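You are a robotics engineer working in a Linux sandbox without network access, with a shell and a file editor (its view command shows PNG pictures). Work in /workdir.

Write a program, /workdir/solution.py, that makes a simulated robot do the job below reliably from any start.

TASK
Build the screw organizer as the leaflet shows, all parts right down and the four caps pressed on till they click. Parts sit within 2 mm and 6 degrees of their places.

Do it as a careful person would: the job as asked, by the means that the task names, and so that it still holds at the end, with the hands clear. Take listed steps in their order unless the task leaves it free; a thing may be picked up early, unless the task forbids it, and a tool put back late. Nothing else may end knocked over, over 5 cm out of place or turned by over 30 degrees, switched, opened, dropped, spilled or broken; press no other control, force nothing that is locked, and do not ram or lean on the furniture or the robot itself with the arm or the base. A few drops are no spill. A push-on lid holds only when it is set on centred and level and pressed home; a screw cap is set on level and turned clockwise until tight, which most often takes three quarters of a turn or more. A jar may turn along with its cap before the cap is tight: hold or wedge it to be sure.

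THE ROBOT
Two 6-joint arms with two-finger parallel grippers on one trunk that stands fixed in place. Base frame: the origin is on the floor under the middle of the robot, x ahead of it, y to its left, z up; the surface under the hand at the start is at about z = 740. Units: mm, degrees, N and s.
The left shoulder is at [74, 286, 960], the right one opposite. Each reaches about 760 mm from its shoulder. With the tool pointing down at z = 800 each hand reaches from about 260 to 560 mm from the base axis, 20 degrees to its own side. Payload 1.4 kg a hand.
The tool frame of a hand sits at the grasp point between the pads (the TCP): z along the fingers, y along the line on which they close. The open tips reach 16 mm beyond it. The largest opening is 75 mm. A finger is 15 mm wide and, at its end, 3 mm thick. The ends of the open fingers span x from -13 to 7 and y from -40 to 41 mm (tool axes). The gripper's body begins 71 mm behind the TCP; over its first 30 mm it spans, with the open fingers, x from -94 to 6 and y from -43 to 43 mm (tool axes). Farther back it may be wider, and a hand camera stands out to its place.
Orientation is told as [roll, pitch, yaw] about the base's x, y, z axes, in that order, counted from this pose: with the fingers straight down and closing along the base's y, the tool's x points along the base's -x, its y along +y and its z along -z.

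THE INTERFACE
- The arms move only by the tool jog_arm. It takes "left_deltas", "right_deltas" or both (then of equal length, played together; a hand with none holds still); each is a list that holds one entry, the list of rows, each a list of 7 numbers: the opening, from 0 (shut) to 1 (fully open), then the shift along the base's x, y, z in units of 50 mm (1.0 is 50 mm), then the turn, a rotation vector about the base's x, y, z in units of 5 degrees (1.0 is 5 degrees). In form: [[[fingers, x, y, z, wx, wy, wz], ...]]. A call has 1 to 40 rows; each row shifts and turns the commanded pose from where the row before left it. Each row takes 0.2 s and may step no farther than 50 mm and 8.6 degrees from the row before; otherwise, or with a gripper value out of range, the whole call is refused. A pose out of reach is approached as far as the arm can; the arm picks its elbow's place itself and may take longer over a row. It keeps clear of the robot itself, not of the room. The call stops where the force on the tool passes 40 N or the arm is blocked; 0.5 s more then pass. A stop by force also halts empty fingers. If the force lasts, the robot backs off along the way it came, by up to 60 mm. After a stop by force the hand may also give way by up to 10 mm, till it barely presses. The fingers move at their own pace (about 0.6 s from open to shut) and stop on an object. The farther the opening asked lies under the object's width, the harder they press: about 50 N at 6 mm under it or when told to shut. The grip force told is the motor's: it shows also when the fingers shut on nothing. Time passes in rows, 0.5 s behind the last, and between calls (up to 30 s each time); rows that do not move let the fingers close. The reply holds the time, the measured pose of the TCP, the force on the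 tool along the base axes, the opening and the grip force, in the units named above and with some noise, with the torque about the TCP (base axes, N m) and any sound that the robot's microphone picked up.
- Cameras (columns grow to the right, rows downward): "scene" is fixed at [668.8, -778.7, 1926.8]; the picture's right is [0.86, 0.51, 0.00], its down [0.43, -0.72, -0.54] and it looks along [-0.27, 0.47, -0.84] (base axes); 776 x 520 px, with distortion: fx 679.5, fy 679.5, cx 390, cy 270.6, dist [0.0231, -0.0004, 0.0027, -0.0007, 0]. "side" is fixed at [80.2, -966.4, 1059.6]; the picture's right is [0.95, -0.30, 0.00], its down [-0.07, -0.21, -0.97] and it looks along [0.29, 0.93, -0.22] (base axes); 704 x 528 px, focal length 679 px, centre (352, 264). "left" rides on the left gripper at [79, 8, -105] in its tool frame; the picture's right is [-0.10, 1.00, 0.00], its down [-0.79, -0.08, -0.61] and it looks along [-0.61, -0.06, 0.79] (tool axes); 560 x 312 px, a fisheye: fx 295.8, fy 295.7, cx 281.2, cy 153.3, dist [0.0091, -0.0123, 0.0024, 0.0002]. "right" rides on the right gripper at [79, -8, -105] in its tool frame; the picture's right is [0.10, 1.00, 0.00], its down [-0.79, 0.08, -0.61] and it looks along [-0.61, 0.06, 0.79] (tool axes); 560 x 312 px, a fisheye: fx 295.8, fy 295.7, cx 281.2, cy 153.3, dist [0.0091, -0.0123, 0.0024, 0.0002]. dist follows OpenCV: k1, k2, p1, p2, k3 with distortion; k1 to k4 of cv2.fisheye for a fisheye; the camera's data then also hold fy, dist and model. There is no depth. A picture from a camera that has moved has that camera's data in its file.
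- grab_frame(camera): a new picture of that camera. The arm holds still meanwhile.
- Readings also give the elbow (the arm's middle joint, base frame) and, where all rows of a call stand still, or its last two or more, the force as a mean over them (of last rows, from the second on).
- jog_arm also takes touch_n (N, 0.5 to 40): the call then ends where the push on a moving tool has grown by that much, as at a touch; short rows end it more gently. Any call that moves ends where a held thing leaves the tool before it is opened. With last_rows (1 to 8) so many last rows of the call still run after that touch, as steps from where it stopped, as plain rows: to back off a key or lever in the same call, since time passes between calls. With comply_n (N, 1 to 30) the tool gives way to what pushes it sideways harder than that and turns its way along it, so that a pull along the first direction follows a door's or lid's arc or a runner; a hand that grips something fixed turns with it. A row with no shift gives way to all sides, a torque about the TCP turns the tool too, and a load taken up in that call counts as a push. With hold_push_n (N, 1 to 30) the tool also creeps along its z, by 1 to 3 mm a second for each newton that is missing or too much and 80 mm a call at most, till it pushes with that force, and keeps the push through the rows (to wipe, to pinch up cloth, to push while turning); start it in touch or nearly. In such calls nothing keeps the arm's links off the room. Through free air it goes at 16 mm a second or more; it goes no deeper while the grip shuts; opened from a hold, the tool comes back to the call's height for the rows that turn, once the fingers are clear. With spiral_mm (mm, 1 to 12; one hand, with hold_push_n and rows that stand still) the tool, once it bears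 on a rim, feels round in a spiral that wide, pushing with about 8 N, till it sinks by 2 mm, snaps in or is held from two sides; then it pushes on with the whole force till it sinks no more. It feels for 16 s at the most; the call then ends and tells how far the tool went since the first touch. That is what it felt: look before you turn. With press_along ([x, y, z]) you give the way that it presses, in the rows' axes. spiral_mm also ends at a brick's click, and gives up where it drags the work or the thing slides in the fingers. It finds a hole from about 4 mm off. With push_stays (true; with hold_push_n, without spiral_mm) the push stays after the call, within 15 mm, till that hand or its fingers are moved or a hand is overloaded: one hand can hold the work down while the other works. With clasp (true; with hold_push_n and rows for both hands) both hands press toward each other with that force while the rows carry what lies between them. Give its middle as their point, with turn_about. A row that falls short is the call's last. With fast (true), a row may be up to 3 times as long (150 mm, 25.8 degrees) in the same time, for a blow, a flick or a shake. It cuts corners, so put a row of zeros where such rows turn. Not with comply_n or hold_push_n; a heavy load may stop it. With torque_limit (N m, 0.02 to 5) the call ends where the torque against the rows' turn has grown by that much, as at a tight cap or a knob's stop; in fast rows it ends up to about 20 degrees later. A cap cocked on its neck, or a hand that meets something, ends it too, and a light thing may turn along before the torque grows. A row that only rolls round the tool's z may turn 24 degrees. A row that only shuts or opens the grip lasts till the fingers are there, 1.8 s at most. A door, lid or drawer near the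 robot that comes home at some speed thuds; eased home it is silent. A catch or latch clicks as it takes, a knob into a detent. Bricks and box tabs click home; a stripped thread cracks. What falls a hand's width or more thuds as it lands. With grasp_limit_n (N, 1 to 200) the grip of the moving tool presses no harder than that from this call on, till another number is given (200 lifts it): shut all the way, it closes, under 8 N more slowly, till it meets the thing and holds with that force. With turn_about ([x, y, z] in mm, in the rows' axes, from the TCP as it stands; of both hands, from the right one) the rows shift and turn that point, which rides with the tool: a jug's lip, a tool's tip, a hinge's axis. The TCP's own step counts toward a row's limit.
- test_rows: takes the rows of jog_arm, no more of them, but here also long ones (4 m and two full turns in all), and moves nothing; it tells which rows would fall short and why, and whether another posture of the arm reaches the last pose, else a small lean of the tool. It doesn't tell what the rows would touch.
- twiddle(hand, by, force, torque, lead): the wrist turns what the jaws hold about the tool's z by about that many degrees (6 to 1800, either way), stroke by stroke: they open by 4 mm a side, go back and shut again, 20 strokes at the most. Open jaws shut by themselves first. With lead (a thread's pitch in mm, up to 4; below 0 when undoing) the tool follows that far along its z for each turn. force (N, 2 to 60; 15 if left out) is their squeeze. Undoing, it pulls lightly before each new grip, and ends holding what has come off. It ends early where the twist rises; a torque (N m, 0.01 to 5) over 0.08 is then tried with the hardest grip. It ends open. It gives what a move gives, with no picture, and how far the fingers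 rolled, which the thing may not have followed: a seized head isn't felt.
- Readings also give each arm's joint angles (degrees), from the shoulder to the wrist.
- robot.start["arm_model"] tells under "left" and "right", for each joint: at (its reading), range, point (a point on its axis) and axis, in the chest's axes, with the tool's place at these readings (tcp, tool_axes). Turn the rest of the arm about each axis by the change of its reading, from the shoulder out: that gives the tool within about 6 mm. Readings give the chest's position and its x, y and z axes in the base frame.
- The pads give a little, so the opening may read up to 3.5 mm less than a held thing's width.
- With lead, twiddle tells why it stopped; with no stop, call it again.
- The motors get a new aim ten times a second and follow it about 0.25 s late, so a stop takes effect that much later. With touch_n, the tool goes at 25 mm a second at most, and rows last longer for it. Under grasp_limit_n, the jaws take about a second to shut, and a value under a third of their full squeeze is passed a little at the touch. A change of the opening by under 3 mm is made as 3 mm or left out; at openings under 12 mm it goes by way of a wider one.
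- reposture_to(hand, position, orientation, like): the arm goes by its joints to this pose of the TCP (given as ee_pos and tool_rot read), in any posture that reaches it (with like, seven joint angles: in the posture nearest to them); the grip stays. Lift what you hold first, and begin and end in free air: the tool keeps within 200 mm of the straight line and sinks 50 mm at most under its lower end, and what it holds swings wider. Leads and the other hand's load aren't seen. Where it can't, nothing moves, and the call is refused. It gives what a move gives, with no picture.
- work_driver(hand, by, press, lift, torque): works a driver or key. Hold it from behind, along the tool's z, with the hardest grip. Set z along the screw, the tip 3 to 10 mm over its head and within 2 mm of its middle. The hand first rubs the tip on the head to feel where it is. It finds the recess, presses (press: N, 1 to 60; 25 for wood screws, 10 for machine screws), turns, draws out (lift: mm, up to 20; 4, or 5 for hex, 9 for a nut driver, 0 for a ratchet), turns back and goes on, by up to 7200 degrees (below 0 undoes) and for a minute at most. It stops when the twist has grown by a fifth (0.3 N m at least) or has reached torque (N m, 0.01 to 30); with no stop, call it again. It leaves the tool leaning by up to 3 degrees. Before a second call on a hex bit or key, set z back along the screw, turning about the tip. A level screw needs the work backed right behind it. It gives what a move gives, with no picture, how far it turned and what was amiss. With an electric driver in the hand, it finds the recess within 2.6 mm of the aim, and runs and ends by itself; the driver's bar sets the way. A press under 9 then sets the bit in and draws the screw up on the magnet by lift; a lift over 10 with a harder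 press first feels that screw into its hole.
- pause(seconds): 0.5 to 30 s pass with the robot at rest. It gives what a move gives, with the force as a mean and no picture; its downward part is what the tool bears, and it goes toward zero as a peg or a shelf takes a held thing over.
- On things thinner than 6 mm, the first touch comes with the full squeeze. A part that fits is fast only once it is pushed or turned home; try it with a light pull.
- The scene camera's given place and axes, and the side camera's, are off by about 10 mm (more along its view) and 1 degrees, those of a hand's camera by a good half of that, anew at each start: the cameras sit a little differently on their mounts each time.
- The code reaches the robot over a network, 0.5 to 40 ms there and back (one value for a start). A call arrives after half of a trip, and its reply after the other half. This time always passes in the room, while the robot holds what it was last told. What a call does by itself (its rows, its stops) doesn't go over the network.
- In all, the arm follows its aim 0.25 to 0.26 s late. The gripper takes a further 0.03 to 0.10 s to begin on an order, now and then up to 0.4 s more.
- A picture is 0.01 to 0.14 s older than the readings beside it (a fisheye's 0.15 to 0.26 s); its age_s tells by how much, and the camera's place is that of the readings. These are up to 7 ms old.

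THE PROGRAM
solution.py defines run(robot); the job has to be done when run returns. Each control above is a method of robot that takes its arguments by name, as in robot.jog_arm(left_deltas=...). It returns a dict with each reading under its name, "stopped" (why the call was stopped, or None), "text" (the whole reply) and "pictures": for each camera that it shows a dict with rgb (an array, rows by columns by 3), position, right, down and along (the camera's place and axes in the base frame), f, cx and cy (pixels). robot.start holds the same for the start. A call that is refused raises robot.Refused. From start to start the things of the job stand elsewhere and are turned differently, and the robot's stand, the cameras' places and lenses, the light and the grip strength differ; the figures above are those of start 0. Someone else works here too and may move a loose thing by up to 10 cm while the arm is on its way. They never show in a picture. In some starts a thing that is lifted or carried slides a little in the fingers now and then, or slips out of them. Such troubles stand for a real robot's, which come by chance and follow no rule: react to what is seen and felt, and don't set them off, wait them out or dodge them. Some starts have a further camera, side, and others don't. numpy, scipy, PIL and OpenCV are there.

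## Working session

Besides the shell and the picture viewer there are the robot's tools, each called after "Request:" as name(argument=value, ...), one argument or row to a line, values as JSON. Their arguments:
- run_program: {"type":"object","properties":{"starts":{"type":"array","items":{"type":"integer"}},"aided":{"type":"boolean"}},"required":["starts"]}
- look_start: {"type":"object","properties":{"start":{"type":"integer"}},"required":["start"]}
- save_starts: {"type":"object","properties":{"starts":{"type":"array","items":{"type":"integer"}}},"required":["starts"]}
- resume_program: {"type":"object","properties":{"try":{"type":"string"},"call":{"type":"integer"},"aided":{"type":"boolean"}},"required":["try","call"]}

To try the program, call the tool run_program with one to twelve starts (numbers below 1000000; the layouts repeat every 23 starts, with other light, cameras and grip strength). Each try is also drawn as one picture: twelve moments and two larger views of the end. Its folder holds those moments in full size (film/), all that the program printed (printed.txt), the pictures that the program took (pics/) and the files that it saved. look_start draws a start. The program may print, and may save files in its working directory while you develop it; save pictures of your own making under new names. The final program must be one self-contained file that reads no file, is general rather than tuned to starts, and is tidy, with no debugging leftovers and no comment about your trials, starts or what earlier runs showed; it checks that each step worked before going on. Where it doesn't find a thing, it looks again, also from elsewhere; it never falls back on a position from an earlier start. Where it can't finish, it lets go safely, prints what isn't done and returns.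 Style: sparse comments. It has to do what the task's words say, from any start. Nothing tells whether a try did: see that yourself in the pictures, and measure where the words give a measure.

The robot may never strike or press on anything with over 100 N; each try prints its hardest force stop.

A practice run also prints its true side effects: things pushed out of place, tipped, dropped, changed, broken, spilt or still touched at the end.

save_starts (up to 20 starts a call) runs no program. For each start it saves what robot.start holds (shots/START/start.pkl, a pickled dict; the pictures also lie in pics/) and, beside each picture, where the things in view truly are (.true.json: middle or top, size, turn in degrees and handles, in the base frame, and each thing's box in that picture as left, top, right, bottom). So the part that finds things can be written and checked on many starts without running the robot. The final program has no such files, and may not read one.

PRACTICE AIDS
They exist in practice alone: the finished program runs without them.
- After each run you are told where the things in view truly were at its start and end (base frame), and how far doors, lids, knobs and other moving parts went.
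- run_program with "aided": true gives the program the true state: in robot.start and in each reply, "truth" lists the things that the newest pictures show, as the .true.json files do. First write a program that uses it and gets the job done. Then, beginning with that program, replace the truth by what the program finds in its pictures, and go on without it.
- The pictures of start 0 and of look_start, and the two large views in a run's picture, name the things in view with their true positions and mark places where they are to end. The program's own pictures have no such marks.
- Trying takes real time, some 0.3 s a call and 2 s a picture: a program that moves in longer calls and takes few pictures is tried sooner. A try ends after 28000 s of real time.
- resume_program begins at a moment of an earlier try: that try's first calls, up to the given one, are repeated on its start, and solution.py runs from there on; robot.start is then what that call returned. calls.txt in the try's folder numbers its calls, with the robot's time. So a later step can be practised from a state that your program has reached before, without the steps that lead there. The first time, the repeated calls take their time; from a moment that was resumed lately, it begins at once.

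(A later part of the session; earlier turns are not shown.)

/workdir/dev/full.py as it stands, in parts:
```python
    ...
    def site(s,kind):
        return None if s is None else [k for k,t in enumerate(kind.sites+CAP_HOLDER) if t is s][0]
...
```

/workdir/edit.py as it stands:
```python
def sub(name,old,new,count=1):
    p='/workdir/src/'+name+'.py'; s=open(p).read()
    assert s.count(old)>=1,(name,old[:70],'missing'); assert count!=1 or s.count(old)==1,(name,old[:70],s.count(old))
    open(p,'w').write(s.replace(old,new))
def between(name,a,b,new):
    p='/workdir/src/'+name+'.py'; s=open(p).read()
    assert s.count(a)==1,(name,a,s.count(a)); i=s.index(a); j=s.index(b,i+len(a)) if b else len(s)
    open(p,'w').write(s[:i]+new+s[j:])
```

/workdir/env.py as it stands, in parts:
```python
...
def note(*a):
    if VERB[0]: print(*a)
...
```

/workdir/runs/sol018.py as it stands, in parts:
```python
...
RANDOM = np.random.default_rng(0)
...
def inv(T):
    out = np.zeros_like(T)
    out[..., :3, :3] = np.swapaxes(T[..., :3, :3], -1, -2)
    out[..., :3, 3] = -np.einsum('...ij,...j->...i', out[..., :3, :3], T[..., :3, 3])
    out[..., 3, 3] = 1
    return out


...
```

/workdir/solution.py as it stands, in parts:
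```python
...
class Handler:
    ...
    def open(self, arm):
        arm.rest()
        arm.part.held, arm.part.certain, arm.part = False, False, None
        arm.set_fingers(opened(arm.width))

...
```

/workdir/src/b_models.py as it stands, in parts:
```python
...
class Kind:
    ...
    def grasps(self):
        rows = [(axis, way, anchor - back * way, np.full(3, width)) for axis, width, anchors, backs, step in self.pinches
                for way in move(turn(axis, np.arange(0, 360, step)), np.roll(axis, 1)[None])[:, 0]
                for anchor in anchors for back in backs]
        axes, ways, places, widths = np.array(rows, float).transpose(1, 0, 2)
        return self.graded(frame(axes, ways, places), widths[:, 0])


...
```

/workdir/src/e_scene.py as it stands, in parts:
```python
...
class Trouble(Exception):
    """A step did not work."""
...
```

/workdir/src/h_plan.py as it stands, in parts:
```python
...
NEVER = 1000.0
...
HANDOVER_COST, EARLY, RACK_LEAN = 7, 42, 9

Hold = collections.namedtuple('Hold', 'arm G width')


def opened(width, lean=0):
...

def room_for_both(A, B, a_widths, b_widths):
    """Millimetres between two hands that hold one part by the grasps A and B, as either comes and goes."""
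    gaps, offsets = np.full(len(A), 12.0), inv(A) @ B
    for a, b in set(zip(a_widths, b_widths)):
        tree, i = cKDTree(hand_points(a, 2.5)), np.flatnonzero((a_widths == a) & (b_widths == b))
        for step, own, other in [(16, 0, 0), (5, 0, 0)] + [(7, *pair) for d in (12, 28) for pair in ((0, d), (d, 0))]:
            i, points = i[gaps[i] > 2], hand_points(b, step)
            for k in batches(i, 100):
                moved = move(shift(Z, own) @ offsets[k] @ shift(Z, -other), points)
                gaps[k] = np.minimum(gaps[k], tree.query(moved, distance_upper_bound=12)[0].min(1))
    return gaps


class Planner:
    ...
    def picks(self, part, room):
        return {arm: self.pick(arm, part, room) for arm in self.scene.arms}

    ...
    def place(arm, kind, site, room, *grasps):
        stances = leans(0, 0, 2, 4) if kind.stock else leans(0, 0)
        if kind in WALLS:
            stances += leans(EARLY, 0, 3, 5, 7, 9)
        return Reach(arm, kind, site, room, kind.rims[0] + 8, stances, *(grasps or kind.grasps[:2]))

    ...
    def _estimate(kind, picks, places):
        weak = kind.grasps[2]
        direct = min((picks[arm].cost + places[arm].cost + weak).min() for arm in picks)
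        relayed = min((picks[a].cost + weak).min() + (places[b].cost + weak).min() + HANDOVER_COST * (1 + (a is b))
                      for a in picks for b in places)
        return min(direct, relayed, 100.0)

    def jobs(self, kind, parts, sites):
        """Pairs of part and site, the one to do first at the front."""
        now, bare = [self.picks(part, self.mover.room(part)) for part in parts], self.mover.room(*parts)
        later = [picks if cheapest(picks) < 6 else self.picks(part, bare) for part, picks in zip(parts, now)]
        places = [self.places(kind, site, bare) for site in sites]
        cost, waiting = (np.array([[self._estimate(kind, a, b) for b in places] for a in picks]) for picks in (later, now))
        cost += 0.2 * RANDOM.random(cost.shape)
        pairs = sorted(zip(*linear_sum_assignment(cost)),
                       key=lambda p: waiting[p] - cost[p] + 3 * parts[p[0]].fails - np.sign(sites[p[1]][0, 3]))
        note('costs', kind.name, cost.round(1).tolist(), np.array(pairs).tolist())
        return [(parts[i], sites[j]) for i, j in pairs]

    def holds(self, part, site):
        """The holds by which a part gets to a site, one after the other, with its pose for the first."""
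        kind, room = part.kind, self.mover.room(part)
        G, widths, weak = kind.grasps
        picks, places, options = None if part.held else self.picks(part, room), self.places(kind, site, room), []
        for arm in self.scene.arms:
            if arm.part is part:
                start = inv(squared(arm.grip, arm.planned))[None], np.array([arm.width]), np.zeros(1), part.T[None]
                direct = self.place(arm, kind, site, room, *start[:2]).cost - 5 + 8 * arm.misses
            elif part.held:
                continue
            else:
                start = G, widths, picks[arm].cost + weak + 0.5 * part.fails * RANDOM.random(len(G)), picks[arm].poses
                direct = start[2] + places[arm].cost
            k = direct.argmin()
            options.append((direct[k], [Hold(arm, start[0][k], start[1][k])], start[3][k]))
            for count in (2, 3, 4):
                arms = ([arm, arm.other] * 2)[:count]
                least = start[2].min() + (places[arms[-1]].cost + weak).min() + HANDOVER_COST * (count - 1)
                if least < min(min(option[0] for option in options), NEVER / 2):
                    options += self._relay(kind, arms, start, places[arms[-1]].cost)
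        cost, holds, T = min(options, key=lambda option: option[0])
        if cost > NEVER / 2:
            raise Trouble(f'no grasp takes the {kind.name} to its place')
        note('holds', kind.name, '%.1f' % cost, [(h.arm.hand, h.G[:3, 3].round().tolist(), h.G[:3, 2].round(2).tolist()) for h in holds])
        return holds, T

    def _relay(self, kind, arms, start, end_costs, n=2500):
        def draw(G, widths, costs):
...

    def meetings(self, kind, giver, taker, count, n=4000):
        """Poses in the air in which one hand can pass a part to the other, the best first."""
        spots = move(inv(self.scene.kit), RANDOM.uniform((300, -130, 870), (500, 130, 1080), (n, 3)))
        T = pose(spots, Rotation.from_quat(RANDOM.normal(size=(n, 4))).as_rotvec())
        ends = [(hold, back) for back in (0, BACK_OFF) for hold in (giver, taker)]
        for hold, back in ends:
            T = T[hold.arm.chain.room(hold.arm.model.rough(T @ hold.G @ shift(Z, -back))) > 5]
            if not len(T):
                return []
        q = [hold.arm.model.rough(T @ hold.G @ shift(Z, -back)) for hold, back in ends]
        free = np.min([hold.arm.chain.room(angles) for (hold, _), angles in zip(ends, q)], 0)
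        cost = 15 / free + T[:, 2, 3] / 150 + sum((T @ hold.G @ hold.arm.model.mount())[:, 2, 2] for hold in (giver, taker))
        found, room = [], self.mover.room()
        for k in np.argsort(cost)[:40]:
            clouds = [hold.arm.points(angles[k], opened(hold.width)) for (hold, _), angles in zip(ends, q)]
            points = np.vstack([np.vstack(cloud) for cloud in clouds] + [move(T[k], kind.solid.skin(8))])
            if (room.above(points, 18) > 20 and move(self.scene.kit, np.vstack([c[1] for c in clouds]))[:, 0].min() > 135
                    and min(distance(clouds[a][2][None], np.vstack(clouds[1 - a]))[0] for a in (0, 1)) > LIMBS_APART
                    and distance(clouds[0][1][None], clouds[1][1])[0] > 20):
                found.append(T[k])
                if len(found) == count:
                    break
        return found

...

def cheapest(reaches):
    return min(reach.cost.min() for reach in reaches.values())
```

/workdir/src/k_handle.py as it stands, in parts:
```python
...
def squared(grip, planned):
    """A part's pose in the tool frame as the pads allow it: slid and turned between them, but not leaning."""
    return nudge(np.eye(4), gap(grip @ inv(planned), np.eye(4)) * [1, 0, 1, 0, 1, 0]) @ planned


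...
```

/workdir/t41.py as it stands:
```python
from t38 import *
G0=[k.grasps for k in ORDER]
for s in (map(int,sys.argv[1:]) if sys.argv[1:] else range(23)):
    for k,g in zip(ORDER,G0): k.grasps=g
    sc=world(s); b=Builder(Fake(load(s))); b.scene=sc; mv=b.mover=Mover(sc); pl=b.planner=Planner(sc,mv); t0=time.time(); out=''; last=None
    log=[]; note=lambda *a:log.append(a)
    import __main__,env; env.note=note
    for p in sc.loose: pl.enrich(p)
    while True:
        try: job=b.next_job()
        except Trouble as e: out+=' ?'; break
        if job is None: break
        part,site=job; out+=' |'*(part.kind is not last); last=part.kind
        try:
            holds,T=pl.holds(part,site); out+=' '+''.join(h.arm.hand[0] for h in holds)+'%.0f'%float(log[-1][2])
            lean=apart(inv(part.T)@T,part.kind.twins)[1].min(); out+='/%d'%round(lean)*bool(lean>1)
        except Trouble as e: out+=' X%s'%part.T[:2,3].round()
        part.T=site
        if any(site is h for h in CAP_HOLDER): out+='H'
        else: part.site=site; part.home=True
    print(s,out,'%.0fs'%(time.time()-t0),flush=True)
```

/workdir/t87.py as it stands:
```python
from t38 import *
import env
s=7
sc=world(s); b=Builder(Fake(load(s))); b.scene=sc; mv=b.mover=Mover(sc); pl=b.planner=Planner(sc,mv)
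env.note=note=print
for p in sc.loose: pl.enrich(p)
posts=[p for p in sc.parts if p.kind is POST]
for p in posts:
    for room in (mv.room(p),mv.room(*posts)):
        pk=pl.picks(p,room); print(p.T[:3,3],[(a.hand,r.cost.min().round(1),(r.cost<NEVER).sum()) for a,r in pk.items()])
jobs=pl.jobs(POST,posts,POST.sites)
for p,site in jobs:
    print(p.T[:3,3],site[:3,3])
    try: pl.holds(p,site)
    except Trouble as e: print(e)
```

```bash
cd /workdir && cat > e11.py <<'EOF'
from edit import *
between('h_plan',"    def jobs(self, kind, parts, sites):","    def meetings(",'''    def jobs(self, kind, parts, sites):
        """Pairs of part and site, the one to do first at the front."""
        now, bare = [self.picks(part, self.mover.room(part)) for part in parts], self.mover.room(*parts)
        later = [picks if cheapest(picks) < 6 else self.picks(part, bare) for part, picks in zip(parts, now)]
        places = [self.places(kind, site, bare) for site in sites]
        cost, waiting = (np.array([[self._estimate(kind, a, b) for b in places] for a in picks]) for picks in (later, now))
        cost, blocked, guessed = cost + 0.2 * RANDOM.random(cost.shape), waiting - cost, cost > HANDOVER_COST
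        while True:
            pairs = list(zip(*linear_sum_assignment(cost)))
            unsure = [pair for pair in pairs if guessed[pair]]
            if not unsure or cost.size == 1:
                break
            for i, j in unsure:
                cost[i, j], guessed[i, j] = min(self._best_way(kind, starts_of(kind, later[i], places[j]), places[j])[0], 100), False
        pairs.sort(key=lambda p: blocked[p] + 3 * parts[p[0]].fails - np.sign(sites[p[1]][0, 3]))
        note('costs', kind.name, cost.round(1).tolist(), np.array(pairs).tolist())
        return [(parts[i], sites[j]) for i, j in pairs]

    def holds(self, part, site):
        """The holds by which a part gets to a site, one after the other, with its pose for the first."""
        kind, room = part.kind, self.mover.room(part)
        places = self.places(kind, site, room)
        if part.held:
            arm, = (arm for arm in self.scene.arms if arm.part is part)
            grasp = inv(squared(arm.grip, arm.planned))[None], np.array([arm.width])
            starts = [Start(arm, *grasp, np.zeros(1), part.T[None],
                            self.place(arm, kind, site, room, *grasp).cost - 5 + 8 * arm.misses)]
        else:
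            starts = starts_of(kind, self.picks(part, room), places, 0.5 * part.fails)
        cost, holds, T = self._best_way(kind, starts, places)
        if cost > NEVER / 2:
            raise Trouble(f'no grasp takes the {kind.name} to its place')
        note('holds', kind.name, '%.1f' % cost, [(h.arm.hand, h.G[:3, 3].round().tolist(), h.G[:3, 2].round(2).tolist()) for h in holds])
        return holds, T

    def _best_way(self, kind, starts, places):
        options = []
        for start in starts:
            k = np.argmin(start.cost + start.onward)
            options.append((start.cost[k] + start.onward[k], [Hold(start.arm, start.G[k], start.widths[k])], start.poses[k]))
        for count, start in itertools.product((2, 3, 4), starts):
            arms = ([start.arm, start.arm.other] * 2)[:count]
            least = start.cost.min() + (places[arms[-1]].cost + kind.grasps[2]).min() + HANDOVER_COST * (count - 1)
            if least < min(min(option[0] for option in options), NEVER / 2):
                options += self._relay(kind, arms, start, places[arms[-1]].cost)
        return min(options, key=lambda option: option[0])

    def _relay(self, kind, arms, start, end_costs, n=2500):
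        """A chain of holds by the given arms, grown from random grasps one hand-over at a time."""
        def draw(costs):
            odds = np.exp(-(costs - costs.min()) / 1.5)
            return RANDOM.choice(len(costs), n, p=odds / odds.sum())

        G, widths, weak = kind.grasps
        chain, cost, poses = [(start.G, start.widths)], start.cost, start.poses
        for prices in [weak] * (len(arms) - 2) + [weak + end_costs]:
            i, k = draw(cost), draw(prices)
            chain, poses = [(grasps[i], sizes[i]) for grasps, sizes in chain], poses[i]
            chain.append((kind.twins[RANDOM.integers(len(kind.twins), size=n)] @ G[k], widths[k]))
            gaps = room_for_both(*chain[-2], *chain[-1])
            cost = cost[i] + prices[k] + HANDOVER_COST + np.where(gaps > 3, 8 / gaps.clip(1), NEVER)
        for i in np.argsort(cost)[:40]:
            holds = [Hold(arm, grasps[i], sizes[i]) for arm, (grasps, sizes) in zip(arms, chain)]
            if cost[i] < NEVER and all(self.meetings(kind, *pair, 1) for pair in zip(holds, holds[1:])):
                return [(cost[i], holds, poses[i])]
        return []

''')
sub('h_plan',"def room_for_both(A, B, a_widths, b_widths):","def room_for_both(A, a_widths, B, b_widths):")
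sub('h_plan',"""Hold = collections.namedtuple('Hold', 'arm G width')
""","""Hold = collections.namedtuple('Hold', 'arm G width')
Start = collections.namedtuple('Start', 'arm G widths cost poses onward')
""")
sub('h_plan',"""def cheapest(reaches):""",'''def starts_of(kind, picks, places, chance=0):
    """The grasps by which each arm may pick a part, with their costs and those of going on to its site."""
    G, widths, weak = kind.grasps
    return [Start(arm, G, widths, reach.cost + weak + chance * RANDOM.random(len(G)), reach.poses, places[arm].cost)
            for arm, reach in picks.items()]


def cheapest(reaches):''')
EOF
PYTHONPATH=. python e11.py; time python t87.py; (python t41.py 22 7 10 20 > t41a.txt 2>&1 &) ; python t41.py 19 16 15 17 > t41b.txt 2>&1; cat t41a.txt t41b.txt
```

```text
[133. 263.  35.] [('left', np.float64(1.6), np.int64(153)), ('right', np.float64(1032.7), np.int64(0))]
[133. 263.  35.] [('left', np.float64(1.6), np.int64(153)), ('right', np.float64(1032.7), np.int64(0))]
[173. 343.  35.] [('left', np.float64(1.8), np.int64(126)), ('right', np.float64(2000.0), np.int64(0))]
[173. 343.  35.] [('left', np.float64(1.8), np.int64(126)), ('right', np.float64(2000.0), np.int64(0))]
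[-169.  -97.   35.] [('left', np.float64(1.1), np.int64(8)), ('right', np.float64(0.2), np.int64(410))]
[-169.  -97.   35.] [('left', np.float64(1.0), np.int64(19)), ('right', np.float64(0.2), np.int64(579))]
[-134.  -50.   35.] [('left', np.float64(0.8), np.int64(29)), ('right', np.float64(0.2), np.int64(340))]
[-134.  -50.   35.] [('left', np.float64(0.8), np.int64(29)), ('right', np.float64(0.2), np.int64(356))]
costs corner post [[100.0, 100.0, 20.5, 18.4], [12.2, 27.8, 20.8, 18.6], [0.6, 2.0, 1.3, 0.6], [0.7, 16.3, 11.0, 0.8]] [[0, 2], [2, 1], [1, 0], [3, 3]]
[133. 263.  35.] [ 70. 100.  50.]
holds corner post 20.5 [('left', [0.0, -7.0, 26.0], [0.0, -0.83, -0.56]), ('right', [0.0, 0.0, -4.0], [0.0, 0.79, 0.61]), ('left', [11.0, 0.0, 37.0], [-0.92, 0.0, -0.38])]
[-169.  -97.   35.] [  70. -100.   50.]
holds corner post 1.8 [('right', [0.0, 0.0, 8.0], [0.0, -0.38, -0.92])]
[173. 343.  35.] [ -70. -100.   50.]
holds corner post 13.0 [('left', [23.0, 0.0, 25.0], [-0.76, 0.0, -0.65]), ('right', [-11.0, 0.0, 37.0], [0.92, 0.0, -0.38])]
[-134.  -50.   35.] [-70. 100.  50.]
holds corner post 0.6 [('right', [0.0, -2.0, 15.0], [0.0, 0.26, -0.97])]
22  | lrl18 r0 l1 lr14 | r2 r11/9 | r1 r1 | lr30/9 lr9 | r3 l3 | r5 r3 r2 r2 103s
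7  | rlr20H | lrl20 r2 lr13 r1 | r13/9 r2 | r1 r2 | lr36/11 lr9 | r1 r2 | r4 r4 r2 r2 149s
19  | l2 l1 l1 lr13 | r2 r4 | r2 r2 | l5 l4 | l1 l2 | r4 rl10 r4 r2 59s
16  | l2 l1 lr14 l1 | r2 r4 | r2 r2 | l5 l4 | l1 l2 | r4 l2 r4 r2 60s
15  | l3 l1 l2 rl22/8 | r2 r4 | r2 r2 | l5 l4 | l2 l1 | r4 l2 rl15 r2 89s
17  | l1 lr12 l1 lr13 | r1 r1 | r1 r1 | l1 l1 | l1 l2 | r2 rl10 r2 r2 87s
real	1m6.650s
user	1m6.334s
sys	0m0.268s
```

```bash
cd /workdir && cat build.py && cat dev/log.py && cat > lint.py <<'EOF'
import sys,dis,builtins,types,ast,re
src=open(sys.argv[1] if len(sys.argv)>1 else 'solution.py').read(); code=compile(src,'s','exec'); ns={}; exec(code,ns)
def walk(c):
    for i in dis.get_instructions(c):
        if i.opname in('LOAD_GLOBAL',) and i.argval not in ns and not hasattr(builtins,i.argval): print('undefined',i.argval,c.co_name,i.positions.lineno if hasattr(i,'positions') else '')
    for k in c.co_consts:
        if isinstance(k,types.CodeType): walk(k)
walk(code)
tree=ast.parse(src); names=[n.name for n in ast.walk(tree) if isinstance(n,(ast.FunctionDef,ast.ClassDef))]+[t.id for n in tree.body if isinstance(n,ast.Assign) for tt in n.targets for t in ast.walk(tt) if isinstance(t,ast.Name)]
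for n in set(names):
    if len(re.findall(r'\b'+n+r'\b',src))<2 and not n.startswith('__'): print('unused',n)
stored={n.attr for n in ast.walk(tree) if isinstance(n,ast.Attribute) and isinstance(n.ctx,ast.Store)}|set(names)
loaded={n.attr for n in ast.walk(tree) if isinstance(n,ast.Attribute) and isinstance(n.ctx,ast.Load)}
import numpy as np,cv2,scipy.spatial as sp,scipy.spatial.transform as tr,itertools,functools,collections
known=set()
for o in (np,np.ndarray,np.linalg,np.random.Generator,np.random,cv2,sp.cKDTree,tr.Rotation,itertools,functools,collections,list,dict,str,set): known|=set(dir(o))
print('attrs never stored',sorted(loaded-stored-known)); print('attrs never read',sorted(stored-loaded-set(names)))
EOF
python build.py log full MINUTES=80 && python lint.py
```

```text
import sys,glob
src=''.join(open(f).read() for f in sorted(glob.glob('/workdir/src/*.py')))
opts=dict(RESUME=None,STEPS=60,MINUTES=70,PLANS={})
for extra in sys.argv[1:]:
    if ':' in extra:
        k,v=extra.split(':')
        for s in k.split(','): opts['PLANS'][int(s)]=v
    elif '=' in extra: k,v=extra.split('='); opts[k]=int(v) if v.isdigit() else '/workdir/runs/'+v
    else: src+='\n\n'+open(f'/workdir/dev/{extra}.py').read()
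src+='\n'+''.join(f'{k}={v!r}\n' for k,v in opts.items())
open('/workdir/solution.py','w').write(src)
compile(src,'solution.py','exec'); print(len(src.splitlines()),'lines')
import pickle, time as _time
class TimeUp(BaseException): pass
def _slim(r):
    if isinstance(r,Exception): return RuntimeError(str(r))
    r=dict(r)
    if r.get('pictures'): r['pictures']={k:{**p,'rgb':cv2.imencode('.png',np.ascontiguousarray(p['rgb']))[1]} for k,p in r['pictures'].items()}
    return r
class Logged:
    deadline=1e99
    def __init__(self, robot):
        self._r=robot; self.start=robot.start; self.Refused=robot.Refused; self.n=0
        self._f=open('calls.pkl','wb'); pickle.dump(robot.start,self._f)
    def keep(self,name,kw,r):
        pickle.dump((name,kw,_slim(r)),self._f); self._f.flush()
    def __getattr__(self, name):
        f=getattr(self._r,name)
        def call(**kw):
            if _time.time()>self.deadline: raise TimeUp
            try: r=f(**kw)
            except self.Refused as e:
                self.keep(name,kw,e); raise
            self.keep(name,kw,r); self.n+=1
            if 'time_s' in r: self.t=r['time_s']
            return r
        return call
    def dump(self): pass
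_LOG=open('dev.txt','a',buffering=1)
def note(*a):
    with np.printoptions(precision=2,suppress=True,linewidth=200): print(*a,file=_LOG)
2771 lines
unused STEPS
attrs never stored ['G', 'HALF', 'SPOTS', 'equations', 'flush', 'format_exc', 'getcwd', 'grab_frame', 'jog_arm', 'neighbors', 'onward', 'process_time', 'reposture_to', 'setter', 'simplices', 'suppress', 'time', 'widths']
attrs never read ['flat', 't']
```

```bash
cd /workdir && cp solution.py runs/sol019.py && cp -r src old/src_run019 && (nohup sh -c 'for i in $(seq 1 100); do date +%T; free -m | sed -n 2p; uptime; sleep 60; done' > mem.txt 2>&1 &)
```

```text
(no output)
```

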